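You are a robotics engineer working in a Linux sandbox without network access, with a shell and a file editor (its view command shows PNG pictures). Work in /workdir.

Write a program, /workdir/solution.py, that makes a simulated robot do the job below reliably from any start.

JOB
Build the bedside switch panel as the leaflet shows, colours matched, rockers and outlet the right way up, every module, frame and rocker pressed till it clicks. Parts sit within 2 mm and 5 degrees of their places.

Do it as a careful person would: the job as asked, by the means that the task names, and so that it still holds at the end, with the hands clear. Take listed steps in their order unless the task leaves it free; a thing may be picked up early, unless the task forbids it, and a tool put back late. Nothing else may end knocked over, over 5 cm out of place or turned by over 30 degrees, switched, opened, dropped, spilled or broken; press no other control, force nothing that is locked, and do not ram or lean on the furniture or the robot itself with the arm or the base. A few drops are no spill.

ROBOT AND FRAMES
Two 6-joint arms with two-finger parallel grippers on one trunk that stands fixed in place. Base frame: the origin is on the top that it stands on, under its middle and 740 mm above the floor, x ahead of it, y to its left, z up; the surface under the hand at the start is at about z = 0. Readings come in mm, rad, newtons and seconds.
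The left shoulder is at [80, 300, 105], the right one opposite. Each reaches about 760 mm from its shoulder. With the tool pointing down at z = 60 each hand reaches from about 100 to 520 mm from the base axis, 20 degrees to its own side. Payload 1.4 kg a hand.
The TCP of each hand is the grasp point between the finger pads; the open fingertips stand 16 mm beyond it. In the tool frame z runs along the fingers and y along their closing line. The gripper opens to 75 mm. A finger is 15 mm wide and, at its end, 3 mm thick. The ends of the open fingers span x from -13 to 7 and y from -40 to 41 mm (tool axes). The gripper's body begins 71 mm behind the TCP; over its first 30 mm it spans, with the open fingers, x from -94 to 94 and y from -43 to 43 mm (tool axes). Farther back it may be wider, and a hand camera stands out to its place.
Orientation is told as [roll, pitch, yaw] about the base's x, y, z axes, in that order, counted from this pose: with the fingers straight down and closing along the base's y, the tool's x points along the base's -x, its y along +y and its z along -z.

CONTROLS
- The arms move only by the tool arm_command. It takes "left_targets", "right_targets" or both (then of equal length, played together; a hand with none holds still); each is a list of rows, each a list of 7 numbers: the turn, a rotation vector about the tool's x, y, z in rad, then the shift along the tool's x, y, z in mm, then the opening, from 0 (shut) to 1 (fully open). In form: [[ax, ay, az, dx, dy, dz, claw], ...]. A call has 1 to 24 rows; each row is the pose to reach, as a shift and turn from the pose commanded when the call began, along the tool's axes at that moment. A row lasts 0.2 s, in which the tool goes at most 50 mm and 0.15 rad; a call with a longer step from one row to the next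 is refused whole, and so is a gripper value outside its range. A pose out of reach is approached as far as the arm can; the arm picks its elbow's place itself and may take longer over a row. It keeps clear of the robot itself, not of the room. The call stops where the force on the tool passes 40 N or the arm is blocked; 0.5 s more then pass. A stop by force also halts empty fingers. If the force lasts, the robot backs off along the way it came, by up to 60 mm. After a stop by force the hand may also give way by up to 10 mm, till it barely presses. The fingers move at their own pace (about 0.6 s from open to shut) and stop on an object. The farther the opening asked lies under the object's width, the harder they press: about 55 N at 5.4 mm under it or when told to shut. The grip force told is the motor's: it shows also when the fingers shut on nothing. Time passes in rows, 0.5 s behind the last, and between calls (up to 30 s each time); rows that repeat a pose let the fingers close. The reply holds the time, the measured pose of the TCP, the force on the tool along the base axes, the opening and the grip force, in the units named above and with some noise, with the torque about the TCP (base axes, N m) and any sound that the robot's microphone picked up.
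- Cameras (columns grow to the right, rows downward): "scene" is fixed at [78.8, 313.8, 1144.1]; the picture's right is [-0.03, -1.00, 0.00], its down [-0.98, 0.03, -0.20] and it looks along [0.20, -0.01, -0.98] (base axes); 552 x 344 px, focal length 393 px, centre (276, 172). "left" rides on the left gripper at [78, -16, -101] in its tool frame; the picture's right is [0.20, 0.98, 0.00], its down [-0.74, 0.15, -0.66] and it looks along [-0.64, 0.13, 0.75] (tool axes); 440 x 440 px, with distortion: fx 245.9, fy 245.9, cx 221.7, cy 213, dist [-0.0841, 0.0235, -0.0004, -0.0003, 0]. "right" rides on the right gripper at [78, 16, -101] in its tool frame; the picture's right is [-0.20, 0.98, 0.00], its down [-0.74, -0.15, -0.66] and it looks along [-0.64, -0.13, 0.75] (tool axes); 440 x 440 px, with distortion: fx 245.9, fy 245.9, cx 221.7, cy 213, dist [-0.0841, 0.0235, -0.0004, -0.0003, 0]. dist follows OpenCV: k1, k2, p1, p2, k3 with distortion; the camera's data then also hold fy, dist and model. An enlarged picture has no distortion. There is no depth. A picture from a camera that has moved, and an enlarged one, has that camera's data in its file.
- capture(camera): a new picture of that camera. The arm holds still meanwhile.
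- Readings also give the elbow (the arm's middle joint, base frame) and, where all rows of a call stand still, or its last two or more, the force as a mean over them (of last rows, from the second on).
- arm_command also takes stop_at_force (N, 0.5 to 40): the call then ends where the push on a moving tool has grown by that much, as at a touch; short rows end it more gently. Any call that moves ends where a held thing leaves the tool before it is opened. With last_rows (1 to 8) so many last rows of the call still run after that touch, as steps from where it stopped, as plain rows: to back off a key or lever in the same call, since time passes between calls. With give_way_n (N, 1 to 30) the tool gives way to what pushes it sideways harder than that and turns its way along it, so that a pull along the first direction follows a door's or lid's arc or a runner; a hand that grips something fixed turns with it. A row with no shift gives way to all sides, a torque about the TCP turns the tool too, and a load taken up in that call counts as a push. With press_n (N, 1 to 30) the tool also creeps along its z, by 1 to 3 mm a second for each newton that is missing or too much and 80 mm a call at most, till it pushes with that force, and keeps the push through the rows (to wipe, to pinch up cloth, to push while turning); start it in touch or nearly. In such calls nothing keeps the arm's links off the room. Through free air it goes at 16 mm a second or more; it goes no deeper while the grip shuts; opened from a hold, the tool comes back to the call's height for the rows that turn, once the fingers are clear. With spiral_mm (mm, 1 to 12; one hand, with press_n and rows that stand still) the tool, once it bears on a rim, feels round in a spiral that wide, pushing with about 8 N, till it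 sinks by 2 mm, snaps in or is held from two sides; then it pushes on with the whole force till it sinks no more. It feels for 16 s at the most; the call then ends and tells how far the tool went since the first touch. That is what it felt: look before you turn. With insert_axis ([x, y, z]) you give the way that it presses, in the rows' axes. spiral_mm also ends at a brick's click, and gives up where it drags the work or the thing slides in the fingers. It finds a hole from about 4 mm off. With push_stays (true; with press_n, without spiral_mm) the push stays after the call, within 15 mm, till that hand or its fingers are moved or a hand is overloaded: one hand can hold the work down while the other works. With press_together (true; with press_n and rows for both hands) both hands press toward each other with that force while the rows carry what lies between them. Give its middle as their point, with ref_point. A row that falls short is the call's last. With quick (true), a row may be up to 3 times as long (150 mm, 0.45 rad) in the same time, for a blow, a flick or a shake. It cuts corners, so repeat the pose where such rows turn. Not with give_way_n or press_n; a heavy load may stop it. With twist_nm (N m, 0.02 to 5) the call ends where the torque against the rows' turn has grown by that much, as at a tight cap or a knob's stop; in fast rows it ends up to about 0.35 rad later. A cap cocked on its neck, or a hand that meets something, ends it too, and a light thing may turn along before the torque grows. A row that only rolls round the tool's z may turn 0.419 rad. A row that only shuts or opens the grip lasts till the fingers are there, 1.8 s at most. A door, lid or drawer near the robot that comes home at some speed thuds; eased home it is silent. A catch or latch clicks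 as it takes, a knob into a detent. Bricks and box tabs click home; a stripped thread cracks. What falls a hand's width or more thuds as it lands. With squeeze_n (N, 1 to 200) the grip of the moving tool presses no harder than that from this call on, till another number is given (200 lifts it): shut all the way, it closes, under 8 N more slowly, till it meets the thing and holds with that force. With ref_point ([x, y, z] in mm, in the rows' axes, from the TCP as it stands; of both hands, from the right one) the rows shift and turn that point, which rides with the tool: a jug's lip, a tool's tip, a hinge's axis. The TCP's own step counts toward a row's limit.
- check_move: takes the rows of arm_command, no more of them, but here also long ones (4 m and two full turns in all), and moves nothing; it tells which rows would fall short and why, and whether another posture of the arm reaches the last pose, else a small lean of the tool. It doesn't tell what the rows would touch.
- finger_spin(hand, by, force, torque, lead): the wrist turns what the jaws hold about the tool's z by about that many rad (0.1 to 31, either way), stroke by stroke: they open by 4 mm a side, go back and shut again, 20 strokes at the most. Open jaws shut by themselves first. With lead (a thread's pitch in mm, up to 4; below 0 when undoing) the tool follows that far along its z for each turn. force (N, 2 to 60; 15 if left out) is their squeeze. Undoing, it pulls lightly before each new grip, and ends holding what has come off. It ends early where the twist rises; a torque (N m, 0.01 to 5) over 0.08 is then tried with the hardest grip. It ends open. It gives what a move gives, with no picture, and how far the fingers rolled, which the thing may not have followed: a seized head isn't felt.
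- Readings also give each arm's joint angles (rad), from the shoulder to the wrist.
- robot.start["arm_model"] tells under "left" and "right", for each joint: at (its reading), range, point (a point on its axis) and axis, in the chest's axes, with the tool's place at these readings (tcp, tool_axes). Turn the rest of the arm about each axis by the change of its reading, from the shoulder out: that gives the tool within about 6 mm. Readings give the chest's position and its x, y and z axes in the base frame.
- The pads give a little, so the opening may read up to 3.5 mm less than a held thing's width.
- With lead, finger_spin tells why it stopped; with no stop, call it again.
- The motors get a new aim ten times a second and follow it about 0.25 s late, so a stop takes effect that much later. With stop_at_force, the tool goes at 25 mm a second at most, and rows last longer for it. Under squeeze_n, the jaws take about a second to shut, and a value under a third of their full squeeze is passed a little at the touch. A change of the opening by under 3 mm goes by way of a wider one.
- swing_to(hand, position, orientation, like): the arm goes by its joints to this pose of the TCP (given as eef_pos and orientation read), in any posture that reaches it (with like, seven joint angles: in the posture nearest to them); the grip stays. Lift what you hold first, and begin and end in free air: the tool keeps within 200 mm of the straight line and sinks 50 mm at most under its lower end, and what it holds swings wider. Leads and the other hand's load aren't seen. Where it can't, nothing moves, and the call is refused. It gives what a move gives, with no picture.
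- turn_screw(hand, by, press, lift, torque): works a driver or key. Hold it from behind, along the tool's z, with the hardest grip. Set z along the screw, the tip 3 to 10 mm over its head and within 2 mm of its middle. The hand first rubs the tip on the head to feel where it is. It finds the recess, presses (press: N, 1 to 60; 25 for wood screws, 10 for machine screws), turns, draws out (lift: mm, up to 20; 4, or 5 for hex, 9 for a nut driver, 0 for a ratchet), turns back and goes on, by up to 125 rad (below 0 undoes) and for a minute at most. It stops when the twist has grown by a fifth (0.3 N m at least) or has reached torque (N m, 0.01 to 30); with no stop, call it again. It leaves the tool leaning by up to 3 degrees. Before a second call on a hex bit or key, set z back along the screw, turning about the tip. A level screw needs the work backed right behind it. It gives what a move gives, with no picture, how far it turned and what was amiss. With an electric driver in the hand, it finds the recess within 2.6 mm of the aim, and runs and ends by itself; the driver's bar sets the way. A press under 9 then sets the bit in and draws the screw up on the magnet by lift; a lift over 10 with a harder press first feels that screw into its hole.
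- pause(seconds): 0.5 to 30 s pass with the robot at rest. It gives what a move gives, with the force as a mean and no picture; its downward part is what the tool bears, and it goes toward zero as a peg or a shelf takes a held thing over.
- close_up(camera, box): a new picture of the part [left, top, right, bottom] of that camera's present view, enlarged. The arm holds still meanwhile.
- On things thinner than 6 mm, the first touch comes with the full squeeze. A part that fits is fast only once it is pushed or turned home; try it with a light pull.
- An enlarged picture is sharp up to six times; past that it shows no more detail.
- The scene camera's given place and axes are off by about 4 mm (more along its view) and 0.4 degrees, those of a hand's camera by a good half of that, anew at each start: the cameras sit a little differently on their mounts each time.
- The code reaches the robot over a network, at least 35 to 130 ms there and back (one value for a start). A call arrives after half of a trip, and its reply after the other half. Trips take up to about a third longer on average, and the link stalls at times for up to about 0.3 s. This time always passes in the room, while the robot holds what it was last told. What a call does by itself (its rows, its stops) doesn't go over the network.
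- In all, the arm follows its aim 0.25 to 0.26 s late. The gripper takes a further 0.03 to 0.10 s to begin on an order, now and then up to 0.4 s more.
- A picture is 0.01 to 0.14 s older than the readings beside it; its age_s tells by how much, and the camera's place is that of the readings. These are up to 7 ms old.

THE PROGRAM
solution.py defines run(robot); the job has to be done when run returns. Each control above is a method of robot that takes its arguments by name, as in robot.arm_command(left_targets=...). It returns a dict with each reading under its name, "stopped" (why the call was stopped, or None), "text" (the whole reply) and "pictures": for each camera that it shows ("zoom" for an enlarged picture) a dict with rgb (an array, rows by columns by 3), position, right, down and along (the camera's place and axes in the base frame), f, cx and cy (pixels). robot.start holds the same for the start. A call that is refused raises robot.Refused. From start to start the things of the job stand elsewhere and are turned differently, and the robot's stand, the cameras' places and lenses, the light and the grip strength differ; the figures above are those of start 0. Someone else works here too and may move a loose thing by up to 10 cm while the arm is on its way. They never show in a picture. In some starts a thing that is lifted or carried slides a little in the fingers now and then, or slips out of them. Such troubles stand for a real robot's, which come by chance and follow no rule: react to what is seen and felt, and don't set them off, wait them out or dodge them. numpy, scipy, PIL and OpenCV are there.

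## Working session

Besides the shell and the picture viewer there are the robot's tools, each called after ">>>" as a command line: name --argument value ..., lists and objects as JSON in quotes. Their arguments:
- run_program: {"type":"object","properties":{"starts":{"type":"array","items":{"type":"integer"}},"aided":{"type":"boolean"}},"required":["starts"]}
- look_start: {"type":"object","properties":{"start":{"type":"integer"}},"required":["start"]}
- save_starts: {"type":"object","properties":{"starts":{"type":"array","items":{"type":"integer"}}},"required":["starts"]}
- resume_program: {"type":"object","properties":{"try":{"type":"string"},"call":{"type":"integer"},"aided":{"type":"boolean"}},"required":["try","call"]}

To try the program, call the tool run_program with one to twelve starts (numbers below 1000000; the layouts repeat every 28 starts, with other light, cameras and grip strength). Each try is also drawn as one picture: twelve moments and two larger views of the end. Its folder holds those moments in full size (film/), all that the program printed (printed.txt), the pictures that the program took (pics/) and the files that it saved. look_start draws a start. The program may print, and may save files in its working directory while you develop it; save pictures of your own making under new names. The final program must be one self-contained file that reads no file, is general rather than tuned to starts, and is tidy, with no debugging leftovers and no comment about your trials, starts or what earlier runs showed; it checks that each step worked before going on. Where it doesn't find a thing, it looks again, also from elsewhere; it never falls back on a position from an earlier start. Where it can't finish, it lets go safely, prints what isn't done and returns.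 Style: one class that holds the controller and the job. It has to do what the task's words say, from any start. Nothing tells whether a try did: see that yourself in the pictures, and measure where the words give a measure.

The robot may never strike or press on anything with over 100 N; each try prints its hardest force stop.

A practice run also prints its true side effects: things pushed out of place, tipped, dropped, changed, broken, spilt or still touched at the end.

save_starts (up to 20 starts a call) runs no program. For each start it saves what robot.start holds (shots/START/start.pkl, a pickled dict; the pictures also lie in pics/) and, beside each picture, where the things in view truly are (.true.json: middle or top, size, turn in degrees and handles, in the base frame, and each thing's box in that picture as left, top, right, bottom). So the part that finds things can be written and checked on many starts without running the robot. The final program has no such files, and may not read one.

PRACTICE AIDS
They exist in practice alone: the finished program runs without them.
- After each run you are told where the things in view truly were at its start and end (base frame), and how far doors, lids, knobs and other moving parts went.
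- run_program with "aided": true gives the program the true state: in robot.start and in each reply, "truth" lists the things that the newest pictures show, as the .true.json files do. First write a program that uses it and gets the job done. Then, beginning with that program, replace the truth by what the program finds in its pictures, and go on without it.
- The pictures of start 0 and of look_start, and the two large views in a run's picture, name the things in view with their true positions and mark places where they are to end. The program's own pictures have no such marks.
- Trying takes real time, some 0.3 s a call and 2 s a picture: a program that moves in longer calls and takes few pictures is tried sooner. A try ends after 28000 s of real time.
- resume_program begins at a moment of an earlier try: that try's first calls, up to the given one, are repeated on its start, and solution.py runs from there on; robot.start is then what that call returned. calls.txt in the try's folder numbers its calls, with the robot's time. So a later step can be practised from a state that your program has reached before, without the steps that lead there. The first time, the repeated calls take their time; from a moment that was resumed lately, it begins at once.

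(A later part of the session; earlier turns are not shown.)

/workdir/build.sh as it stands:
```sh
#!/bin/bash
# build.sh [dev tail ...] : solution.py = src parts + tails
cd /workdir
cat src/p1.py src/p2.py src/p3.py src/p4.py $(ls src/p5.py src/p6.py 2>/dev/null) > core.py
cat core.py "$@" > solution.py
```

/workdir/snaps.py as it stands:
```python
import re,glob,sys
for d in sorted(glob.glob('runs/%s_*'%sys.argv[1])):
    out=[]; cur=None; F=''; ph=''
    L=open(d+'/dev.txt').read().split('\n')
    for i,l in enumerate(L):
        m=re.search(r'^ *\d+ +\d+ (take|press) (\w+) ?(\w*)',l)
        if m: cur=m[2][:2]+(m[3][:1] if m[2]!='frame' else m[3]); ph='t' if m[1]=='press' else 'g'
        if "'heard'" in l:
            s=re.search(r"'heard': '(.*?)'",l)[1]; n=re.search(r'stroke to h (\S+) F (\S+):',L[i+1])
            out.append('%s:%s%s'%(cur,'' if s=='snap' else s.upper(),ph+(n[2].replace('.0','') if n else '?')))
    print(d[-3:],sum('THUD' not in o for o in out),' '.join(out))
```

>>> run_program --starts '[112,120,124,128,129,131,133,125,130,132,110,134]' --aided true

```text
start 112: the program ran to its end; ended at 1168 s after 517 calls; force stops 0; side effects: none; picture: runs/038_start112/film.png
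truly, at the start (base frame, mm): switch box middle [250.0, 321.0, 26.0], turned -84.0 degrees; red switch module middle [127.0, 571.0, 18.0], turned 118.0 degrees; do-not-disturb rocker middle [218.0, 23.0, 5.0], turned 79.0 degrees; green switch module middle [395.0, 684.0, 18.0], turned -112.0 degrees; make-up-room rocker middle [232.0, 67.0, 5.0], turned -98.0 degrees; blue switch module middle [393.0, 522.0, 18.0], turned -175.0 degrees; bed lamp rocker middle [284.0, -18.0, 5.0], turned -47.0 degrees; yellow switch module middle [189.0, 586.0, 18.0], turned 16.0 degrees; desk lamp rocker middle [347.0, 57.0, 5.0], turned -114.0 degrees; grey switch module middle [330.0, 564.0, 18.0], turned -94.0 degrees; master rocker middle [434.0, -19.0, 5.0], turned 40.0 degrees; outlet module middle [283.0, 646.0, 18.0], turned 104.0 degrees; cover frame middle [474.0, 519.0, 6.0], turned 102.0 degrees; cover frame middle [415.0, 385.0, 6.0], turned -95.0 degrees; cover frame middle [416.0, 254.0, 6.0], turned -97.0 degrees; cover frame middle [446.0, 133.0, 6.0], turned -93.0 degrees
truly, at the end (base frame, mm): switch box middle [250.0, 321.0, 26.0], turned -84.0 degrees; do-not-disturb rocker middle [234.0, 460.0, 65.0], turned -84.0 degrees; green switch module middle [237.0, 438.0, 46.0], turned -84.0 degrees; make-up-room rocker middle [237.0, 438.0, 65.0], turned -84.0 degrees; bed lamp rocker middle [244.0, 375.0, 65.0], turned -83.0 degrees; desk lamp rocker middle [247.0, 352.0, 65.0], turned -84.0 degrees; grey switch module middle [255.0, 278.0, 46.0], turned 96.0 degrees; master rocker middle [255.0, 278.0, 65.0], turned -85.0 degrees; outlet module middle [265.0, 193.0, 46.0], turned -84.0 degrees; cover frame middle [236.0, 449.0, 58.0], turned 97.0 degrees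; cover frame middle [245.0, 364.0, 58.0], turned 96.0 degrees; cover frame middle [255.0, 278.0, 58.0], turned 96.0 degrees; cover frame middle [265.0, 193.0, 58.0], turned -174.0 degrees; drip grid middle [322.0, -123.0, 13.0], turned 0.0 degrees; leaflet middle [646.0, 301.0, 133.0], turned -90.0 degrees; conditioner bottle middle [332.0, -195.0, 65.0], turned -90.0 degrees
grey rocker: the spot for it is not free
The panel is built.

start 120: the program ran to its end; ended at 1223 s after 537 calls; force stops 0; side effects: none; picture: runs/038_start120/film.png
truly, at the start (base frame, mm): switch box middle [286.0, 13.0, 26.0], turned -91.0 degrees; red switch module middle [159.0, 169.0, 18.0], turned 8.0 degrees; do-not-disturb rocker middle [447.0, -261.0, 5.0], turned 79.0 degrees; green switch module middle [420.0, 378.0, 18.0], turned -173.0 degrees; make-up-room rocker middle [87.0, -79.0, 5.0], turned 128.0 degrees; blue switch module middle [461.0, 271.0, 18.0], turned -93.0 degrees; yellow switch module middle [178.0, 258.0, 18.0], turned -69.0 degrees; desk lamp rocker middle [237.0, -271.0, 5.0], turned -82.0 degrees; grey switch module middle [341.0, 256.0, 18.0], turned -145.0 degrees; master rocker middle [431.0, -325.0, 5.0], turned 81.0 degrees; outlet module middle [316.0, 371.0, 18.0], turned -115.0 degrees; cover frame middle [437.0, 187.0, 6.0], turned -83.0 degrees; cover frame middle [458.0, 72.0, 6.0], turned 175.0 degrees; cover frame middle [455.0, -34.0, 6.0], turned -85.0 degrees; cover frame middle [457.0, -187.0, 6.0], turned -2.0 degrees; drip grid middle [322.0, -423.0, 13.0], turned 0.0 degrees
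truly, at the end (base frame, mm): switch box middle [286.0, 13.0, 26.0], turned -91.0 degrees; do-not-disturb rocker middle [289.0, 153.0, 66.0], turned -91.0 degrees; make-up-room rocker middle [289.0, 130.0, 65.0], turned -91.0 degrees; blue switch module middle [287.0, 67.0, 46.0], turned 89.0 degrees; bed lamp rocker middle [287.0, 67.0, 65.0], turned -92.0 degrees; yellow switch module middle [287.0, 44.0, 46.0], turned 89.0 degrees; desk lamp rocker middle [287.0, 44.0, 65.0], turned -91.0 degrees; grey switch module middle [285.0, -30.0, 46.0], turned -91.0 degrees; master rocker middle [285.0, -30.0, 65.0], turned -91.0 degrees; outlet module middle [283.0, -116.0, 46.0], turned -92.0 degrees; cover frame middle [289.0, 142.0, 58.0], turned 179.0 degrees; cover frame middle [287.0, 56.0, 58.0], turned -1.0 degrees; cover frame middle [285.0, -30.0, 58.0], turned -91.0 degrees; cover frame middle [283.0, -116.0, 58.0], turned -1.0 degrees; drip grid middle [322.0, -423.0, 13.0], turned 0.0 degrees; body wash bottle middle [412.0, -495.0, 65.0], turned -90.0 degrees
The panel is built.

start 124: the program ran to its end; ended at 1483 s after 598 calls; force stops 0; side effects: none; picture: runs/038_start124/film.png
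truly, at the start (base frame, mm): switch box middle [297.0, 110.0, 26.0], turned -90.0 degrees; red switch module middle [189.0, 397.0, 18.0], turned 87.0 degrees; do-not-disturb rocker middle [368.0, -244.0, 5.0], turned -72.0 degrees; green switch module middle [455.0, 450.0, 18.0], turned -105.0 degrees; make-up-room rocker middle [121.0, -71.0, 5.0], turned -129.0 degrees; blue switch module middle [478.0, 361.0, 18.0], turned 95.0 degrees; bed lamp rocker middle [243.0, -169.0, 5.0], turned 22.0 degrees; yellow switch module middle [100.0, 474.0, 18.0], turned -8.0 degrees; desk lamp rocker middle [312.0, -167.0, 5.0], turned 115.0 degrees; grey switch module middle [328.0, 383.0, 18.0], turned -95.0 degrees; master rocker middle [465.0, -173.0, 5.0], turned -74.0 degrees; outlet module middle [335.0, 451.0, 18.0], turned -90.0 degrees; cover frame middle [451.0, 281.0, 6.0], turned -75.0 degrees; cover frame middle [460.0, 163.0, 6.0], turned -96.0 degrees; cover frame middle [437.0, 53.0, 6.0], turned -90.0 degrees; cover frame middle [450.0, -63.0, 6.0], turned 61.0 degrees
truly, at the end (base frame, mm): switch box middle [297.0, 110.0, 26.0], turned -90.0 degrees; red switch module middle [297.0, 250.0, 46.0], turned -90.0 degrees; do-not-disturb rocker middle [297.0, 250.0, 65.0], turned -89.0 degrees; green switch module middle [297.0, 228.0, 46.0], turned 90.0 degrees; make-up-room rocker middle [297.0, 228.0, 65.0], turned -90.0 degrees; blue switch module middle [297.0, 164.0, 46.0], turned -90.0 degrees; bed lamp rocker middle [297.0, 164.0, 65.0], turned -90.0 degrees; yellow switch module middle [297.0, 142.0, 46.0], turned -89.0 degrees; desk lamp rocker middle [297.0, 142.0, 65.0], turned -90.0 degrees; grey switch module middle [297.0, 67.0,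 46.0], turned 90.0 degrees; master rocker middle [297.0, 67.0, 65.0], turned -90.0 degrees; outlet module middle [297.0, -19.0, 46.0], turned -90.0 degrees; cover frame middle [297.0, 239.0, 58.0], turned 180.0 degrees; cover frame middle [297.0, 153.0, 58.0], turned 90.0 degrees; cover frame middle [297.0, 67.0, 58.0], turned -180.0 degrees; cover frame middle [297.0, -19.0, 58.0], turned -90.0 degrees
blue rocker: the left hand does not reach there
The panel is built.

start 128: the program ran to its end; ended at 1239 s after 537 calls; force stops 0; side effects: none; picture: runs/038_start128/film.png
truly, at the start (base frame, mm): switch box middle [284.0, 303.0, 26.0], turned -87.0 degrees; red switch module middle [174.0, 541.0, 18.0], turned 35.0 degrees; do-not-disturb rocker middle [310.0, -56.0, 5.0], turned 13.0 degrees; green switch module middle [506.0, 638.0, 18.0], turned -31.0 degrees; make-up-room rocker middle [260.0, 65.0, 5.0], turned 91.0 degrees; blue switch module middle [432.0, 585.0, 18.0], turned -85.0 degrees; bed lamp rocker middle [161.0, -13.0, 5.0], turned -162.0 degrees; yellow switch module middle [281.0, 643.0, 18.0], turned -2.0 degrees; desk lamp rocker middle [358.0, 76.0, 5.0], turned -105.0 degrees; grey switch module middle [331.0, 571.0, 18.0], turned 119.0 degrees; master rocker middle [446.0, 22.0, 5.0], turned -71.0 degrees; outlet module middle [363.0, 665.0, 18.0], turned 7.0 degrees; cover frame middle [445.0, 488.0, 6.0], turned -92.0 degrees; cover frame middle [457.0, 356.0, 6.0], turned -96.0 degrees; cover frame middle [459.0, 237.0, 6.0], turned -80.0 degrees; cover frame middle [472.0, 127.0, 6.0], turned -178.0 degrees
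truly, at the end (base frame, mm): switch box middle [284.0, 303.0, 26.0], turned -87.0 degrees; red switch module middle [276.0, 443.0, 46.0], turned 94.0 degrees; do-not-disturb rocker middle [276.0, 443.0, 65.0], turned -85.0 degrees; green switch module middle [277.0, 420.0, 46.0], turned 94.0 degrees; make-up-room rocker middle [277.0, 420.0, 65.0], turned -87.0 degrees; blue switch module middle [281.0, 357.0, 46.0], turned 93.0 degrees; bed lamp rocker middle [281.0, 357.0, 65.0], turned -87.0 degrees; yellow switch module middle [282.0, 334.0, 46.0], turned 94.0 degrees; desk lamp rocker middle [282.0, 334.0, 65.0], turned -87.0 degrees; grey switch module middle [287.0, 260.0, 46.0], turned -87.0 degrees; master rocker middle [287.0, 260.0, 65.0], turned -86.0 degrees; outlet module middle [292.0, 174.0, 46.0], turned -87.0 degrees; cover frame middle [276.0, 432.0, 58.0], turned -86.0 degrees; cover frame middle [281.0, 346.0, 58.0], turned -176.0 degrees; cover frame middle [287.0, 260.0, 58.0], turned -176.0 degrees; cover frame middle [292.0, 174.0, 58.0], turned -177.0 degrees
The panel is built.

start 129: the program ran to its end; ended at 1383 s after 580 calls; force stops 0; side effects: none; picture: runs/038_start129/film.png
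truly, at the start (base frame, mm): switch box middle [247.0, -8.0, 26.0], turned -109.0 degrees; red switch module middle [248.0, 263.0, 18.0], turned -65.0 degrees; do-not-disturb rocker middle [376.0, -326.0, 5.0], turned -163.0 degrees; green switch module middle [371.0, 315.0, 18.0], turned 136.0 degrees; make-up-room rocker middle [227.0, -260.0, 5.0], turned 163.0 degrees; blue switch module middle [392.0, 240.0, 18.0], turned 171.0 degrees; bed lamp rocker middle [301.0, -324.0, 5.0], turned 85.0 degrees; yellow switch module middle [305.0, 364.0, 18.0], turned -166.0 degrees; desk lamp rocker middle [366.0, -248.0, 5.0], turned -17.0 degrees; grey switch module middle [336.0, 248.0, 18.0], turned -81.0 degrees; master rocker middle [468.0, -266.0, 5.0], turned -9.0 degrees; outlet module middle [226.0, 342.0, 18.0], turned -84.0 degrees; cover frame middle [469.0, 174.0, 6.0], turned 173.0 degrees; cover frame middle [426.0, 67.0, 6.0], turned -90.0 degrees; cover frame middle [457.0, -45.0, 6.0], turned -96.0 degrees; cover frame middle [462.0, -161.0, 6.0], turned -82.0 degrees
truly, at the end (base frame, mm): switch box middle [247.0, -8.0, 26.0], turned -109.0 degrees; red switch module middle [293.0, 125.0, 46.0], turned 71.0 degrees; do-not-disturb rocker middle [293.0, 125.0, 65.0], turned -110.0 degrees; green switch module middle [286.0, 103.0, 46.0], turned -109.0 degrees; make-up-room rocker middle [286.0, 103.0, 65.0], turned -109.0 degrees; blue switch module middle [265.0, 44.0, 46.0], turned 71.0 degrees; bed lamp rocker middle [265.0, 44.0, 65.0], turned -109.0 degrees; yellow switch module middle [258.0, 22.0, 46.0], turned 71.0 degrees; desk lamp rocker middle [257.0, 22.0, 65.0], turned -109.0 degrees; grey switch module middle [233.0, -48.0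, 46.0], turned 71.0 degrees; master rocker middle [233.0, -48.0, 65.0], turned -109.0 degrees; outlet module middle [205.0, -130.0, 46.0], turned -109.0 degrees; cover frame middle [289.0, 114.0, 58.0], turned -19.0 degrees; cover frame middle [261.0, 33.0, 58.0], turned 161.0 degrees; cover frame middle [233.0, -48.0, 58.0], turned -109.0 degrees; cover frame middle [205.0, -130.0, 58.0], turned -109.0 degrees
The panel is built.

start 131: the program ran to its end; ended at 1544 s after 634 calls; force stops 0; side effects: none; picture: runs/038_start131/film.png
truly, at the start (base frame, mm): switch box middle [297.0, 16.0, 26.0], turned -88.0 degrees; red switch module middle [203.0, 272.0, 18.0], turned -112.0 degrees; do-not-disturb rocker middle [355.0, -324.0, 5.0], turned -40.0 degrees; green switch module middle [398.0, 286.0, 18.0], turned 25.0 degrees; make-up-room rocker middle [153.0, -167.0, 5.0], turned -147.0 degrees; blue switch module middle [504.0, 292.0, 18.0], turned 131.0 degrees; bed lamp rocker middle [263.0, -275.0, 5.0], turned -97.0 degrees; yellow switch module middle [263.0, 355.0, 18.0], turned 56.0 degrees; desk lamp rocker middle [386.0, -255.0, 5.0], turned -26.0 degrees; grey switch module middle [317.0, 283.0, 18.0], turned -55.0 degrees; master rocker middle [495.0, -297.0, 5.0], turned -59.0 degrees; outlet module middle [355.0, 384.0, 18.0], turned -122.0 degrees; cover frame middle [446.0, 181.0, 6.0], turned 22.0 degrees; cover frame middle [424.0, 67.0, 6.0], turned -90.0 degrees; cover frame middle [454.0, -43.0, 6.0], turned -74.0 degrees; cover frame middle [455.0, -153.0, 6.0], turned -91.0 degrees
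truly, at the end (base frame, mm): switch box middle [297.0, 16.0, 26.0], turned -88.0 degrees; red switch module middle [294.0, 157.0, 46.0], turned 92.0 degrees; do-not-disturb rocker middle [294.0, 157.0, 65.0], turned -89.0 degrees; green switch module middle [294.0, 134.0, 46.0], turned -88.0 degrees; make-up-room rocker middle [294.0, 134.0, 65.0], turned -88.0 degrees; blue switch module middle [296.0, 71.0, 46.0], turned 92.0 degrees; bed lamp rocker middle [296.0, 71.0, 65.0], turned -88.0 degrees; yellow switch module middle [297.0, 48.0, 46.0], turned -88.0 degrees; desk lamp rocker middle [297.0, 48.0, 65.0], turned -88.0 degrees; grey switch module middle [298.0, -27.0, 46.0], turned -88.0 degrees; master rocker middle [298.0, -27.0, 65.0], turned -88.0 degrees; outlet module middle [301.0, -113.0, 46.0], turned -89.0 degrees; cover frame middle [294.0, 145.0, 58.0], turned 2.0 degrees; cover frame middle [296.0, 59.0, 58.0], turned -179.0 degrees; cover frame middle [298.0, -27.0, 58.0], turned -88.0 degrees; cover frame middle [301.0, -113.0, 58.0], turned -88.0 degrees
The panel is built.

start 133: the program ran to its end; ended at 1236 s after 530 calls; force stops 0; side effects: none; picture: runs/038_start133/film.png
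truly, at the start (base frame, mm): switch box middle [259.0, 312.0, 26.0], turned -82.0 degrees; red switch module middle [105.0, 504.0, 18.0], turned 65.0 degrees; do-not-disturb rocker middle [382.0, -18.0, 5.0], turned -117.0 degrees; green switch module middle [393.0, 686.0, 18.0], turned -172.0 degrees; make-up-room rocker middle [161.0, 80.0, 5.0], turned 75.0 degrees; blue switch module middle [422.0, 590.0, 18.0], turned 78.0 degrees; bed lamp rocker middle [251.0, -36.0, 5.0], turned 59.0 degrees; yellow switch module middle [177.0, 571.0, 18.0], turned -134.0 degrees; desk lamp rocker middle [277.0, 74.0, 5.0], turned -51.0 degrees; grey switch module middle [337.0, 555.0, 18.0], turned -90.0 degrees; master rocker middle [467.0, 17.0, 5.0], turned -55.0 degrees; outlet module middle [270.0, 579.0, 18.0], turned -113.0 degrees; cover frame middle [435.0, 488.0, 6.0], turned 145.0 degrees; cover frame middle [449.0, 367.0, 6.0], turned -96.0 degrees; cover frame middle [464.0, 256.0, 6.0], turned -83.0 degrees; cover frame middle [475.0, 133.0, 6.0], turned -91.0 degrees
truly, at the end (base frame, mm): switch box middle [259.0, 312.0, 26.0], turned -82.0 degrees; red switch module middle [241.0, 452.0, 46.0], turned 98.0 degrees; do-not-disturb rocker middle [241.0, 452.0, 65.0], turned -82.0 degrees; green switch module middle [244.0, 429.0, 46.0], turned 98.0 degrees; make-up-room rocker middle [244.0, 429.0, 65.0], turned -83.0 degrees; blue switch module middle [252.0, 366.0, 46.0], turned -82.0 degrees; bed lamp rocker middle [252.0, 366.0, 65.0], turned -82.0 degrees; yellow switch module middle [255.0, 344.0, 46.0], turned 98.0 degrees; desk lamp rocker middle [255.0, 344.0, 65.0], turned -83.0 degrees; grey switch module middle [265.0, 270.0, 46.0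], turned -82.0 degrees; master rocker middle [265.0, 270.0, 65.0], turned -83.0 degrees; outlet module middle [276.0, 185.0, 46.0], turned -82.0 degrees; cover frame middle [242.0, 440.0, 58.0], turned 7.0 degrees; cover frame middle [253.0, 355.0, 58.0], turned -172.0 degrees; cover frame middle [265.0, 270.0, 58.0], turned -83.0 degrees; cover frame middle [276.0, 185.0, 58.0], turned -82.0 degrees
frame 3: left arm: stopped in row 10 (left hand): the held thing left the tool; the commanded pose is now the measured one
The panel is built.

start 125: the program ran to its end; ended at 1385 s after 609 calls; force stops 0; side effects: none; picture: runs/038_start125/film.png
truly, at the start (base frame, mm): switch box middle [285.0, 119.0, 26.0], turned -92.0 degrees; red switch module middle [235.0, 358.0, 18.0], turned 33.0 degrees; do-not-disturb rocker middle [381.0, -266.0, 5.0], turned 113.0 degrees; green switch module middle [441.0, 461.0, 18.0], turned -73.0 degrees; make-up-room rocker middle [297.0, -189.0, 5.0], turned -53.0 degrees; blue switch module middle [455.0, 363.0, 18.0], turned 62.0 degrees; bed lamp rocker middle [250.0, -127.0, 5.0], turned 100.0 degrees; yellow switch module middle [66.0, 477.0, 18.0], turned 128.0 degrees; desk lamp rocker middle [355.0, -153.0, 5.0], turned -166.0 degrees; grey switch module middle [355.0, 402.0, 18.0], turned -83.0 degrees; master rocker middle [554.0, -148.0, 5.0], turned 111.0 degrees; outlet module middle [285.0, 473.0, 18.0], turned 81.0 degrees; cover frame middle [425.0, 279.0, 6.0], turned -98.0 degrees; cover frame middle [437.0, 168.0, 6.0], turned -90.0 degrees; cover frame middle [440.0, 53.0, 6.0], turned 116.0 degrees; cover frame middle [437.0, -62.0, 6.0], turned -90.0 degrees
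truly, at the end (base frame, mm): switch box middle [285.0, 119.0, 26.0], turned -92.0 degrees; red switch module middle [289.0, 259.0, 46.0], turned -92.0 degrees; do-not-disturb rocker middle [289.0, 259.0, 65.0], turned -92.0 degrees; green switch module middle [288.0, 236.0, 46.0], turned 88.0 degrees; make-up-room rocker middle [288.0, 236.0, 65.0], turned -92.0 degrees; blue switch module middle [286.0, 173.0, 46.0], turned -92.0 degrees; bed lamp rocker middle [286.0, 173.0, 65.0], turned -92.0 degrees; yellow switch module middle [285.0, 150.0, 46.0], turned -92.0 degrees; desk lamp rocker middle [285.0, 150.0, 65.0], turned -92.0 degrees; grey switch module middle [284.0, 76.0, 46.0], turned 88.0 degrees; master rocker middle [284.0, 76.0, 65.0], turned -92.0 degrees; outlet module middle [281.0, -10.0, 46.0], turned -91.0 degrees; cover frame middle [289.0, 248.0, 58.0], turned 88.0 degrees; cover frame middle [286.0, 162.0, 58.0], turned 88.0 degrees; cover frame middle [284.0, 76.0, 58.0], turned 89.0 degrees; cover frame middle [281.0, -10.0, 58.0], turned -91.0 degrees
The panel is built.

start 130: the program ran to its end; ended at 1214 s after 544 calls; force stops 0; side effects: none; picture: runs/038_start130/film.png
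truly, at the start (base frame, mm): switch box middle [279.0, 302.0, 26.0], turned -89.0 degrees; red switch module middle [160.0, 494.0, 18.0], turned 88.0 degrees; do-not-disturb rocker middle [442.0, -26.0, 5.0], turned -35.0 degrees; green switch module middle [457.0, 654.0, 18.0], turned -121.0 degrees; make-up-room rocker middle [127.0, 164.0, 5.0], turned -93.0 degrees; blue switch module middle [364.0, 570.0, 18.0], turned 98.0 degrees; bed lamp rocker middle [232.0, -55.0, 5.0], turned 101.0 degrees; yellow switch module middle [148.0, 619.0, 18.0], turned -64.0 degrees; desk lamp rocker middle [318.0, 25.0, 5.0], turned 100.0 degrees; grey switch module middle [237.0, 587.0, 18.0], turned 91.0 degrees; master rocker middle [553.0, 37.0, 5.0], turned -65.0 degrees; outlet module middle [321.0, 649.0, 18.0], turned 128.0 degrees; cover frame middle [452.0, 474.0, 6.0], turned -101.0 degrees; cover frame middle [434.0, 356.0, 6.0], turned -93.0 degrees; cover frame middle [418.0, 245.0, 6.0], turned -80.0 degrees; cover frame middle [424.0, 123.0, 6.0], turned -81.0 degrees
truly, at the end (base frame, mm): switch box middle [279.0, 302.0, 26.0], turned -89.0 degrees; red switch module middle [278.0, 443.0, 46.0], turned 91.0 degrees; do-not-disturb rocker middle [278.0, 443.0, 65.0], turned -89.0 degrees; green switch module middle [278.0, 420.0, 46.0], turned 91.0 degrees; make-up-room rocker middle [278.0, 420.0, 65.0], turned -89.0 degrees; blue switch module middle [279.0, 357.0, 46.0], turned -89.0 degrees; bed lamp rocker middle [279.0, 357.0, 65.0], turned -89.0 degrees; yellow switch module middle [279.0, 334.0, 47.0], turned -89.0 degrees; desk lamp rocker middle [279.0, 334.0, 66.0], turned -89.0 degrees; grey switch module middle [280.0, 259.0, 46.0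], turned 90.0 degrees; master rocker middle [280.0, 259.0, 65.0], turned -90.0 degrees; outlet module middle [281.0, 173.0, 46.0], turned -89.0 degrees; cover frame middle [278.0, 431.0, 58.0], turned 91.0 degrees; cover frame middle [279.0, 345.0, 58.0], turned -179.0 degrees; cover frame middle [280.0, 259.0, 58.0], turned -179.0 degrees; cover frame middle [281.0, 173.0, 58.0], turned -179.0 degrees
The panel is built.

start 132: the program ran to its end; ended at 1511 s after 618 calls; force stops 0; side effects: none; picture: runs/038_start132/film.png
truly, at the start (base frame, mm): switch box middle [270.0, 93.0, 26.0], turned -93.0 degrees; red switch module middle [240.0, 329.0, 18.0], turned -115.0 degrees; do-not-disturb rocker middle [373.0, -268.0, 5.0], turned -149.0 degrees; green switch module middle [291.0, 389.0, 18.0], turned -78.0 degrees; make-up-room rocker middle [123.0, -5.0, 5.0], turned 77.0 degrees; blue switch module middle [575.0, 361.0, 18.0], turned 0.0 degrees; bed lamp rocker middle [85.0, -177.0, 5.0], turned -163.0 degrees; yellow switch module middle [165.0, 435.0, 18.0], turned 57.0 degrees; desk lamp rocker middle [283.0, -178.0, 5.0], turned -31.0 degrees; grey switch module middle [354.0, 348.0, 18.0], turned -94.0 degrees; master rocker middle [477.0, -178.0, 5.0], turned -91.0 degrees; outlet module middle [430.0, 411.0, 18.0], turned -119.0 degrees; cover frame middle [437.0, 282.0, 6.0], turned -90.0 degrees; cover frame middle [436.0, 180.0, 6.0], turned -90.0 degrees; cover frame middle [430.0, 61.0, 6.0], turned -101.0 degrees; cover frame middle [412.0, -63.0, 6.0], turned -92.0 degrees
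truly, at the end (base frame, mm): switch box middle [270.0, 93.0, 26.0], turned -93.0 degrees; do-not-disturb rocker middle [278.0, 233.0, 65.0], turned -93.0 degrees; make-up-room rocker middle [277.0, 210.0, 65.0], turned -93.0 degrees; bed lamp rocker middle [273.0, 147.0, 65.0], turned -93.0 degrees; yellow switch module middle [272.0, 124.0, 46.0], turned -93.0 degrees; desk lamp rocker middle [272.0, 125.0, 65.0], turned -93.0 degrees; grey switch module middle [268.0, 50.0, 46.0], turned 87.0 degrees; master rocker middle [268.0, 50.0, 65.0], turned -92.0 degrees; outlet module middle [264.0, -36.0, 46.0], turned -93.0 degrees; cover frame middle [277.0, 222.0, 58.0], turned -93.0 degrees; cover frame middle [273.0, 136.0, 58.0], turned 87.0 degrees; cover frame middle [268.0, 50.0, 58.0], turned 87.0 degrees; cover frame middle [264.0, -36.0, 58.0], turned -93.0 degrees; conditioner bottle middle [332.0, -395.0, 65.0], turned -90.0 degrees; body wash bottle middle [412.0, -395.0, 65.0], turned -90.0 degrees; drip grid middle [322.0, -323.0, 13.0], turned 0.0 degrees
blue rocker: right arm: right hand out of reach, approached as far as the arm can
blue rocker: the spot for it is not free
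The panel is built.

start 110: the program ran to its end; ended at 1633 s after 683 calls; force stops 0; side effects: none; picture: runs/038_start110/film.png
truly, at the start (base frame, mm): switch box middle [275.0, 103.0, 26.0], turned -92.0 degrees; red switch module middle [245.0, 337.0, 18.0], turned -72.0 degrees; do-not-disturb rocker middle [328.0, -221.0, 5.0], turned -173.0 degrees; green switch module middle [557.0, 350.0, 18.0], turned 166.0 degrees; make-up-room rocker middle [98.0, -25.0, 5.0], turned 4.0 degrees; blue switch module middle [450.0, 377.0, 18.0], turned -114.0 degrees; bed lamp rocker middle [103.0, -162.0, 5.0], turned 24.0 degrees; desk lamp rocker middle [245.0, -142.0, 5.0], turned 24.0 degrees; grey switch module middle [277.0, 400.0, 18.0], turned -105.0 degrees; master rocker middle [396.0, -227.0, 5.0], turned 16.0 degrees; outlet module middle [303.0, 482.0, 18.0], turned -81.0 degrees; cover frame middle [472.0, 289.0, 6.0], turned -162.0 degrees; cover frame middle [411.0, 160.0, 6.0], turned -6.0 degrees; cover frame middle [437.0, 39.0, 6.0], turned -87.0 degrees; cover frame middle [434.0, -77.0, 6.0], turned -76.0 degrees; body wash bottle middle [412.0, -395.0, 65.0], turned -90.0 degrees
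truly, at the end (base frame, mm): switch box middle [275.0, 103.0, 26.0], turned -92.0 degrees; red switch module middle [279.0, 244.0, 46.0], turned 88.0 degrees; do-not-disturb rocker middle [279.0, 244.0, 65.0], turned -92.0 degrees; green switch module middle [278.0, 221.0, 46.0], turned -91.0 degrees; make-up-room rocker middle [278.0, 221.0, 65.0], turned -92.0 degrees; blue switch module middle [276.0, 158.0, 46.0], turned 88.0 degrees; bed lamp rocker middle [276.0, 158.0, 65.0], turned -92.0 degrees; yellow switch module middle [276.0, 135.0, 46.0], turned 88.0 degrees; desk lamp rocker middle [276.0, 135.0, 65.0], turned -92.0 degrees; grey switch module middle [273.0, 60.0, 46.0], turned -92.0 degrees; master rocker middle [273.0, 60.0, 65.0], turned -92.0 degrees; outlet module middle [271.0, -25.0, 46.0], turned -92.0 degrees; cover frame middle [279.0, 232.0, 58.0], turned 178.0 degrees; cover frame middle [276.0, 146.0, 58.0], turned -2.0 degrees; cover frame middle [273.0, 60.0, 58.0], turned 178.0 degrees; cover frame middle [271.0, -25.0, 58.0], turned -92.0 degrees
The panel is built.

start 134: the program ran to its end; ended at 1572 s after 672 calls; force stops 0; side effects: none; picture: runs/038_start134/film.png
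truly, at the start (base frame, mm): switch box middle [290.0, 10.0, 26.0], turned -90.0 degrees; red switch module middle [139.0, 186.0, 18.0], turned -176.0 degrees; do-not-disturb rocker middle [305.0, -316.0, 5.0], turned 145.0 degrees; green switch module middle [574.0, 297.0, 18.0], turned 115.0 degrees; make-up-room rocker middle [271.0, -229.0, 5.0], turned 165.0 degrees; blue switch module middle [353.0, 253.0, 18.0], turned -94.0 degrees; bed lamp rocker middle [234.0, -338.0, 5.0], turned 145.0 degrees; yellow switch module middle [145.0, 326.0, 18.0], turned -55.0 degrees; desk lamp rocker middle [383.0, -221.0, 5.0], turned 4.0 degrees; grey switch module middle [397.0, 164.0, 18.0], turned -94.0 degrees; master rocker middle [446.0, -281.0, 5.0], turned 143.0 degrees; outlet module middle [468.0, 386.0, 18.0], turned 152.0 degrees; cover frame middle [481.0, 198.0, 6.0], turned -93.0 degrees; cover frame middle [458.0, 64.0, 6.0], turned 113.0 degrees; cover frame middle [423.0, -59.0, 6.0], turned -93.0 degrees; cover frame middle [457.0, -168.0, 6.0], turned -96.0 degrees
truly, at the end (base frame, mm): switch box middle [290.0, 10.0, 26.0], turned -90.0 degrees; red switch module middle [290.0, 150.0, 46.0], turned 90.0 degrees; do-not-disturb rocker middle [290.0, 150.0, 65.0], turned -91.0 degrees; green switch module middle [290.0, 127.0, 46.0], turned -90.0 degrees; make-up-room rocker middle [290.0, 127.0, 65.0], turned -90.0 degrees; blue switch module middle [290.0, 64.0, 46.0], turned 90.0 degrees; bed lamp rocker middle [290.0, 64.0, 65.0], turned -90.0 degrees; yellow switch module middle [290.0, 41.0, 46.0], turned -90.0 degrees; desk lamp rocker middle [290.0, 41.0, 65.0], turned -90.0 degrees; grey switch module middle [290.0, -33.0, 46.0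], turned -90.0 degrees; master rocker middle [290.0, -33.0, 65.0], turned -91.0 degrees; outlet module middle [289.0, -119.0, 46.0], turned -90.0 degrees; cover frame middle [290.0, 139.0, 58.0], turned 90.0 degrees; cover frame middle [290.0, 53.0, 58.0], turned -1.0 degrees; cover frame middle [290.0, -33.0, 58.0], turned -90.0 degrees; cover frame middle [289.0, -119.0, 58.0], turned 180.0 degrees
grey rocker: right arm: stopped in row 16 (right hand): the held thing left the tool; the commanded pose is now the measured one
The panel is built.
```

```bash
cd /workdir && ./build.sh && cmp solution.py old/solution_037.py && echo same; python3 snaps.py 038 | cut -c1-200; cat around.sh
```

```text
same
110 15 rem:g16 grm:g16 blm:g16 yem:g16 grm:g4.5 ou:g2.5 fr1:t4.5 fr2:t7 fr3:t4.5 fr4:t5.5 rer:g? grr:t21 blr:g3 yer:g3 grr:t1.5
112 15 rem:g16 grm:g16 blm:g16 yem:g16 grm:g5.5 ou:g4.5 fr1:t5.5 fr2:t5.5 fr3:t4.5 fr4:t4.5 rer:g3 grr:t3.5 blr:g3 yer:g3 grr:t3.5
120 15 rem:g16 grm:g16 blm:g16 yem:g16 grm:g2.5 ou:g3.5 fr1:t5.5 fr2:t5.5 fr3:t4.5 fr4:t4.5 rer:g3 grr:g3 blr:g3 yer:t7 grr:t4.5
124 17 rem:g16 grm:g16 blm:g16 yem:g16 grm:g4.5 ou:g2.5 fr1:t3.5 fr2:t4.5 fr3:t4.5 fr4:t2.5 rer:t3.5 grr:t3.5 blr:t3.5 yer:g3 yer:POPg? yer:t3.5 grr:t2.5
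125 15 rem:g16 grm:g16 blm:g16 yem:g16 grm:g4.5 ou:g4.5 fr1:t4.5 fr2:t5.5 fr3:t5.5 fr4:t4.5 rer:t4.5 grr:t4.5 blr:g3 yer:t12 grr:t1.5
128 15 rem:g16 grm:g16 blm:g16 yem:g16 grm:g4.5 ou:g4.5 fr1:t5.5 fr2:t3.5 fr3:t5.5 fr4:t4.5 rer:t2.5 grr:g3 blr:g3 yer:g3 grr:t3.5
129 15 rem:g16 grm:g16 blm:g16 yem:g16 grm:g3.5 ou:g4.5 fr1:t4.5 fr2:t3.5 fr3:t5.5 fr4:t7 rer:g3 grr:t3.5 blr:g3 yer:g3 grr:t3.5
130 15 rem:g16 grm:g16 blm:g16 yem:g12 grm:g7 ou:g4.5 fr1:g3 fr2:t4.5 fr3:t4.5 fr4:t4.5 rer:t2.5 grr:g3 blr:g3 yer:g3 grr:t3.5
131 15 rem:g16 grm:g16 blm:g16 yem:g16 grm:g5.5 ou:g4.5 fr1:t7 fr2:t1.5 fr3:t3.5 fr4:t4.5 rer:g3 grr:t3.5 blr:g3 yer:g3 grr:t1.5
132 15 rem:g16 grm:g12 blm:g16 yem:g16 grm:g3.5 ou:g5.5 fr1:t5.5 fr2:t3.5 fr3:t4.5 fr4:t4.5 rer:t3.5 grr:g3 blr:t3.5 yer:t4.5 grr:t3.5
133 15 rem:g16 grm:g16 blm:g16 yem:g16 grm:g4.5 ou:g4.5 fr1:t4.5 fr2:t3.5 fr3:t2.5 fr4:t4.5 rer:t16 grr:t1.5 blr:t1.5 yer:t4.5 grr:t3.5
134 15 rem:g16 grm:g16 blm:g16 yem:g16 grm:g1.5 ou:g3.5 fr1:t5.5 fr2:t5.5 fr3:t4.5 fr4:t4.5 rer:g3 grr:g3 blr:g3 yer:t3.5 grr:THUDg? grr:t1.5
#!/bin/bash
# around.sh run pattern before after [nth]
d=$(ls -d runs/$1* | tail -1); grep -Ev "${X:-likeness}" $d/dev.txt > /tmp/x.txt; n=$(grep -n "$2" /tmp/x.txt | sed -n "${5:-1}p" | cut -d: -f1); sed -n "$((n-$3)),$((n+$4))p" /tmp/x.txt | cut -c1-${W:-150}
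```

```bash
cd /workdir && grep -n "not free\|does not reach\|out of reach" runs/038_*/dev.txt | cut -c1-200
```

```text
runs/038_start112/dev.txt:1275: 478  1076     raised RuntimeError('the spot for it is not free')
runs/038_start112/dev.txt:1276: 478  1076   raised RuntimeError('the spot for it is not free')
runs/038_start124/dev.txt:1332: 503  1258   raised RuntimeError('the left hand does not reach there')
runs/038_start132/dev.txt:1237: 486  1169   ! arm_command {'right hand out of reach, approached as far as the arm can': "row 1 (row 1: the arm would meet the robot's body; short by 5.0 mm and 0.0 rad)
runs/038_start132/dev.txt:1238: 486  1169   raised RuntimeError('right arm: right hand out of reach, approached as far as the arm can')
runs/038_start132/dev.txt:1269: 499  1198     raised RuntimeError('the spot for it is not free')
runs/038_start132/dev.txt:1270: 499  1198   raised RuntimeError('the spot for it is not free')
```

```bash
cd /workdir && W=190 ./around.sh 038_start112 "not free" 16 10; echo ======; W=190 ./around.sh 038_start124 "does not reach" 10 6; echo =====; W=190 ./around.sh 038_start124 "pop" 12 16
```

```text
 470  1056   recognise grey rocker 2.08 (439 -22 -0 40deg up 1.00) err 5.2 -3.0 -0.2deg foot 0 tilt 0
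 470  1056   note grey rocker 2.08 (439 -22 0 40deg up 1.00) err 5.3 -3.1 -0.2deg foot 0 tilt 0
 471  1061   settled miss [ 0.1 -0.1 -0.6] [-0.  -0.   0.1] bias [0 0 0 0 0 0]
 472  1064   stroke to h -1.2 F 0.2: at [0.1 0.7 1.6] [ 0.3 -0.3  0.1] force [-0.2, 0.3, 0.7] w 65.2
 473  1065   grip 0 -> 43.4
 473  1065   lose grey rocker [439.21 -22.01   4.54]
 474  1067   stroke to h 24.0 F 0.0: at [-0.5 -0.9 20. ] [-0.4  0.3  0.1] force [-0.4, -0.1, -0.3] w 43.4
 475  1067   look v95 right f 400
 475  1067   fit v95 n562 score 0.73 len 246 step [-1.3 -2.8  0. ] [-0.2  1.1  0.1]
 475  1067   fit v95 n562 score 0.75 len 247 step [-1.4 -2.9  0.2] [-0.7  2.1  0.3]
 475  1067   held off [1.1 3.2 1.7] [-1.1 -0.6 -0.6]
 475  1067 deliver right grey rocker
 475  1067   free_spot right .
 475  1067   put_down right (205 13 -0) (205 13 -0)
 477  1073     travelled right [ 1.37  0.57 -0.02 -0.26 -0.33  0.88] [204.  21.  46.]
 478  1076     stroke to h -3.0 F 3.0: at [-0.8  2.4  8. ] [ 0.9 -0.4  0.5] force [-1.6, 3.0, 9.2] w 43.4
 478  1076     raised RuntimeError('the spot for it is not free')
 478  1076   raised RuntimeError('the spot for it is not free')
 478  1076 deliver right grey rocker
 478  1076   free_spot right .
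 478  1076   put_down right (310 48 -0) (310 48 -0)
 482  1090     travelled right [ 0.65  0.7  -0.24 -0.3   0.42 -1.48] [313.  42.  46.]
 483  1092     stroke to h -3.0 F 3.0: at [-0.1 -0.5  4.1] [-0.  -0.1 -0.3] force [-0.8, -0.9, 4.8] w 43.4
 484  1094     stroke to h 0.0 F 0.5: at [-0.2  0.2  0.4] [ 0.1  0.3 -0.1] force [0.1, -0.1, 0.4] w 43.4
 485  1095     grip 61.4 -> 61.4
 485  1095 take grey rocker
 485  1095   way left z [ 0.  0. -1.] y [-0.  1.  0.] at [ 0.  0. 20.] open 64 effort 0.7 rest 0.7
======
 494  1235   way left z [ 0.  0. -1.] y [0. 1. 0.] at [ 0.  0. 20.] open 64 effort 0.8 rest 0.0
 498  1244   travelled left [-1.13  1.07 -1.06 -0.08 -0.04  1.43] [ 245. -171.   45.]
 499  1244   look v96 left f 558
 499  1244   fit v96 n424 score 0.64 len 259 step [-2.5 -5.6  1.2] [ 0.1 -0.7  0.2]
 499  1244   recognise blue rocker 2.10 (243 -172 1 22deg up 1.00) err -0.2 -3.2 -0.3deg foot 0 tilt 0
 499  1244   note blue rocker 2.10 (243 -172 0 22deg up 1.00) err 0.3 -2.8 -0.3deg foot 0 tilt 0
 501  1254   settled miss [-0.8  3.7 -2. ] [0.6 0.4 0.2] bias [ -3  14 -27  19   2   2]
 502  1257   stroke to h -1.2 F 0.2: at [-1.   0.8 -2.7] [ 0.6  0.3 -0. ] force [1.0, -1.8, -0.5] w 63.9
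 503  1258   grip 0 -> 43.7
 503  1258   lose blue rocker [ 242.8  -172.16    6.25]
 503  1258   raised RuntimeError('the left hand does not reach there')
 503  1258 deliver left blue rocker
 503  1258   insert left (-54 0 60)
 506  1266     travelled left [-0.68  0.06  0.28 -0.41 -0.03 -0.97] [301. 162. 103.]
 507  1266     look v97 left f 385
 507  1266     fit v97 n424 score 0.55 len 227 step [ 0.9 -0.4  0.8] [1.  0.8 0.3]
 507  1266     fit v97 n424 score 0.56 len 228 step [0.7 0.  1.4] [ 1.6  1.5 -0. ]
=====
 554  1378     fit v103 n22006 score 0.60 len 1984 step [-0.1 -0.7  0.4] [-0.1  0.1  0.1]
 554  1378     box (299 108 0 -90deg up 1.00) err 1.7 -1.7 -0.0deg foot 0 tilt 0 errs [-0.5 -0.7 -0.7  5.2  2.2  4.9  0.1  0.3] [ 19.  -1. -11.]
 554  1378     line_up left (-32 0 60) (299 108 0)
 556  1389       settled miss [0.4 0.2 0. ] [ 0.   0.1 -0. ] bias [-1  5 -4 -2  4  2]
 557  1389       look v104 left f 382
 557  1389       fit v104 n424 score 0.59 len 226 step [-0.  -0.5  0.2] [-0.2  0.2 -0. ]
 557  1389       fit v104 n424 score 0.60 len 226 step [ 0.  -0.6  0.1] [-0.4  0.5 -0.2]
 557  1389       held off [-0.  -0.2 -1.5] [ 0.1 -0.1 -0. ]
 557  1389       fit v104 n22006 score 0.60 len 2006 step [ 0.3 -0.2 -0. ] [-0.1 -0.1  0.1]
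 558  1394     ! arm_command {'heard': 'snap'}
 558  1394     stroke to h 0.0 F 3.0: at [ 0.  -1.  -0.2] [-0.1  0.3  0. ] force [-0.2, -0.5, 3.1] w 43.5
 558  1394     release left (299 139 79) (299 108 0)
 559  1395       ! arm_command {'heard': 'pop'}
 559  1395       grip 52.0 -> 51.3
 560  1397       stroke to h 18.0 F 0.0: at [ 0.2  0.5 15.5] [0.1 0.2 0.1] force [-0.7, 0.1, 0.3] w 51.6
 560  1397 press yellow rocker
 560  1397   approach yellow rocker (299 108 0)
 562  1404   settled miss [ 0.3  0.2 -0.5] [ 0.1 -0.1  0.2] bias [-1  5 -4 -2  4  2]
 563  1406   stroke to h 2.0 F 0.0: at [0.4 0.  4. ] [-0.  -0.3  0.1] force [-0.4, -0.6, 0.3] w 7.3
 563  1406   bear_down left (299 139 85) [298.84 139.51  60.3 ]
 564  1407     stroke to h 0.5 F 1.5: at [-0.6  0.1  0.1] [-0.1 -0.   0.2] force [-0.4, -0.9, 2.8] w 7.3
 565  1409     stroke to h 0.5 F 2.5: at [-0.5  0.3 -0. ] [-0.1  0.1  0.2] force [-0.6, 0.1, 0.9] w 7.3
 566  1410     ! arm_command {'heard': 'snap'}
 566  1410     stroke to h 0.5 F 3.5: at [-0.4  0.  -1.2] [-0.2  0.3  0.2] force [-1.0, -0.9, 2.5] w 7.3
 567  1412     stroke to h 0.0 F 0.5: at [-0.1  0.5 -0.5] [0.  0.4 0. ] force [-0.9, 0.2, -0.9] w 7.3
 568  1413   stroke to h 16.0 F 0.0: at [ 0.3  0.4 13.8] [ 0.3  0.2 -0. ] force [1.0, 0.0, -0.5] w 7.3
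 568  1413 take grey rocker
 568  1413   way right z [-0.2   0.   -0.98] y [-0. -1.  0.] at [ 2. -0. 21.] open 64 effort 3.5 rest 1.9
 570  1418   travelled left [ 0.   -0.45 -0.7  -0.12  0.    0.  ] [228. 302. 455.]
```

```bash
cd /workdir && W=220 ./around.sh 038_start132 "out of reach" 16 48
```

```text
 476  1147       fit v99 n424 score 0.65 len 225 step [-0.4  0.7  0.1] [ 1.2 -0.6  0.1]
 476  1147       held off [-0.7 -0.2 -0.9] [ 0.5 -0.7 -0. ]
 476  1147       fit v99 n21158 score 0.62 len 997 step [-0.4 -0.5 -0.4] [ 0.  -0.1 -0.2]
 477  1151     ! arm_command {'heard': 'snap'}
 477  1151     stroke to h 0.0 F 3.0: at [0.6 0.9 0.1] [ 0.2 -0.3 -0.1] force [-1.0, -0.2, 1.3] w 43.4
 477  1151     release left (276 210 78) (271 93 -1)
 478  1153       grip 51.9 -> 51.5
 479  1154       stroke to h 18.0 F 0.0: at [-0.3 -0.8 17.1] [ 0.1  0.1 -0.1] force [0.1, 0.8, -1.1] w 51.5
 479  1154 take blue rocker
 479  1154   way right z [ 0.  0. -1.] y [-0. -1.  0.] at [-0.  0. 20.] open 64 effort 6.6 rest 4.7
 481  1160   travelled left [ 0.   -0.45 -0.7  -0.12  0.    0.  ] [218. 301. 484.]
 484  1167   travelled right [ 1.04 -0.38  0.89 -0.45 -0.02 -0.66] [  95. -170.   45.]
 485  1167   look v100 right f 547
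 485  1167   fit v100 n424 score 0.52 len 259 step [-6.3 -0.8  2.4] [ 0.3 -0.4 -0.4]
 485  1167   recognise blue rocker 1.82 (85 -173 2 -163deg up 1.00) err -0.2 4.1 0.4deg foot 0 tilt 0
 485  1167   note blue rocker 1.82 (86 -173 0 -163deg up 1.00) err 1.0 4.1 0.4deg foot 0 tilt 0
 486  1169   ! arm_command {'right hand out of reach, approached as far as the arm can': "row 1 (row 1: the arm would meet the robot's body; short by 5.0 mm and 0.0 rad)"}
 486  1169   raised RuntimeError('right arm: right hand out of reach, approached as far as the arm can')
 486  1169 take blue rocker
 486  1169   way right z [ 0.38  0.1  -0.92] y [ 0.25 -0.97  0.  ] at [-5. -1. 20.] open 72 effort 10.0 rest 5.7
 486  1169   resync right
 490  1177   travelled right [ 0.96  0.05  0.69 -0.31  0.13 -0.31] [  91. -170.   46.]
 491  1177   look v101 right f 576
 491  1177   fit v101 n424 score 0.58 len 243 step [-0.1  0.3  2.7] [ 0.4 -1.  -0.1]
 491  1177   recognise blue rocker 1.94 (86 -173 3 -163deg up 1.00) err 0.8 4.4 0.3deg foot 0 tilt 0
 491  1177   note blue rocker 1.94 (86 -173 0 -163deg up 1.00) err 1.2 4.4 0.3deg foot 0 tilt 0
 492  1182   settled miss [ 0.9  1.2 -0.3] [ 0.3 -0.2 -0.1] bias [ 0 -2 -3  0  1  1]
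 493  1185   stroke to h -1.2 F 0.2: at [ 1.5  1.9 -0.6] [ 0.4 -0.2 -0. ] force [-0.4, -0.2, 0.0] w 72.1
 494  1186   grip 0 -> 43.4
 494  1186   lose blue rocker [  85.78 -172.57    7.69]
 495  1188   stroke to h 24.0 F 0.0: at [ 0.6  0.1 24.1] [ 0.2 -0.   0.1] force [0.1, 0.7, -2.4] w 43.4
 496  1188   look v102 right f 393
 496  1188   fit v102 n424 score 0.47 len 225 step [-3.9 -3.2  0.4] [ 1.2 -1.   0. ]
 496  1188   fit v102 n424 score 0.66 len 236 step [-6.1  0.3  1.1] [ 3.4 -1.   0.5]
 496  1188   held off [6.5 2.6 0.4] [-1.9 -2.4 -1.1]
 496  1188 deliver right blue rocker
 496  1188   free_spot right .
 496  1188   put_down right (135 -61 -0) (135 -61 -0)
 498  1195     travelled right [ 1.35  0.58  0.01 -0.1  -0.15  0.24] [138. -48.  41.]
 499  1198     stroke to h -3.0 F 3.0: at [0.1 4.8 8.2] [ 1.4 -0.1 -0.1] force [0.8, 1.4, 7.3] w 43.4
 499  1198     raised RuntimeError('the spot for it is not free')
 499  1198   raised RuntimeError('the spot for it is not free')
 499  1198 deliver right blue rocker
 499  1198   free_spot right .
 499  1198   put_down right (380 44 -0) (380 44 -0)
 503  1212     travelled right [ 0.56  0.74 -0.29 -0.43  0.42 -1.69] [381.  32.  46.]
 504  1215     stroke to h -3.0 F 3.0: at [-1.1 -3.4  2.9] [-0.6 -0.2  0.2] force [-1.6, -0.8, 3.3] w 43.4
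 505  1216     stroke to h 0.0 F 0.5: at [0.4 0.1 0.9] [ 0.1 -0.  -0. ] force [-0.1, 0.4, 0.3] w 43.4
 506  1217     grip 61.4 -> 61.4
 506  1217 take blue rocker
 506  1217   way left z [ 0.  0. -1.] y [-0. -1.  0.] at [-0.  0. 20.] open 64 effort 1.2 rest 1.2
 509  1227   travelled right [ 0.   -0.45 -0.7  -0.12  0.    0.  ] [ 213. -299.  497.]
 512  1234   travelled left [-0.71  0.74 -0.45 -0.28 -0.03 -0.47] [383.  44.  42.]
 513  1234   look v103 left f 542
 513  1234   fit v103 n424 score 0.52 len 259 step [-5.  -5.1 -1.2] [-0.4 -0.1 -1.5]
 513  1234   recognise blue rocker 1.84 (375 39 -1 111deg up 1.00) err 1.0 0.2 0.0deg foot 0 tilt 0
 513  1234   note blue rocker 1.84 (375 40 0 111deg up 1.00) err 0.7 0.9 0.0deg foot 0 tilt 0
 514  1240   settled miss [0.7 1.  0.3] [-0.1 -0.1 -0.1] bias [ 3  2  0 -2  1 -4]
 515  1242   stroke to h -1.2 F 0.2: at [1.  0.7 0.5] [-0.2 -0.2 -0.1] force [0.0, 0.9, 0.1] w 63.4
 516  1244   grip 0 -> 43.5
 516  1244   lose blue rocker [375.04  39.24   3.79]
 517  1246   stroke to h 24.0 F 0.0: at [ 0.7  0.8 19.9] [ 0.3  0.3 -0.1] force [0.7, -0.4, -0.5] w 43.5
 518  1246   look v104 left f 387
 518  1246   fit v104 n424 score 0.55 len 242 step [ 2.1  1.  -1.4] [ 0.5 -0.4 -0.5]
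 518  1246   fit v104 n424 score 0.54 len 242 step [ 2.1  1.  -1.5] [ 1.  -0.4 -0.6]
```

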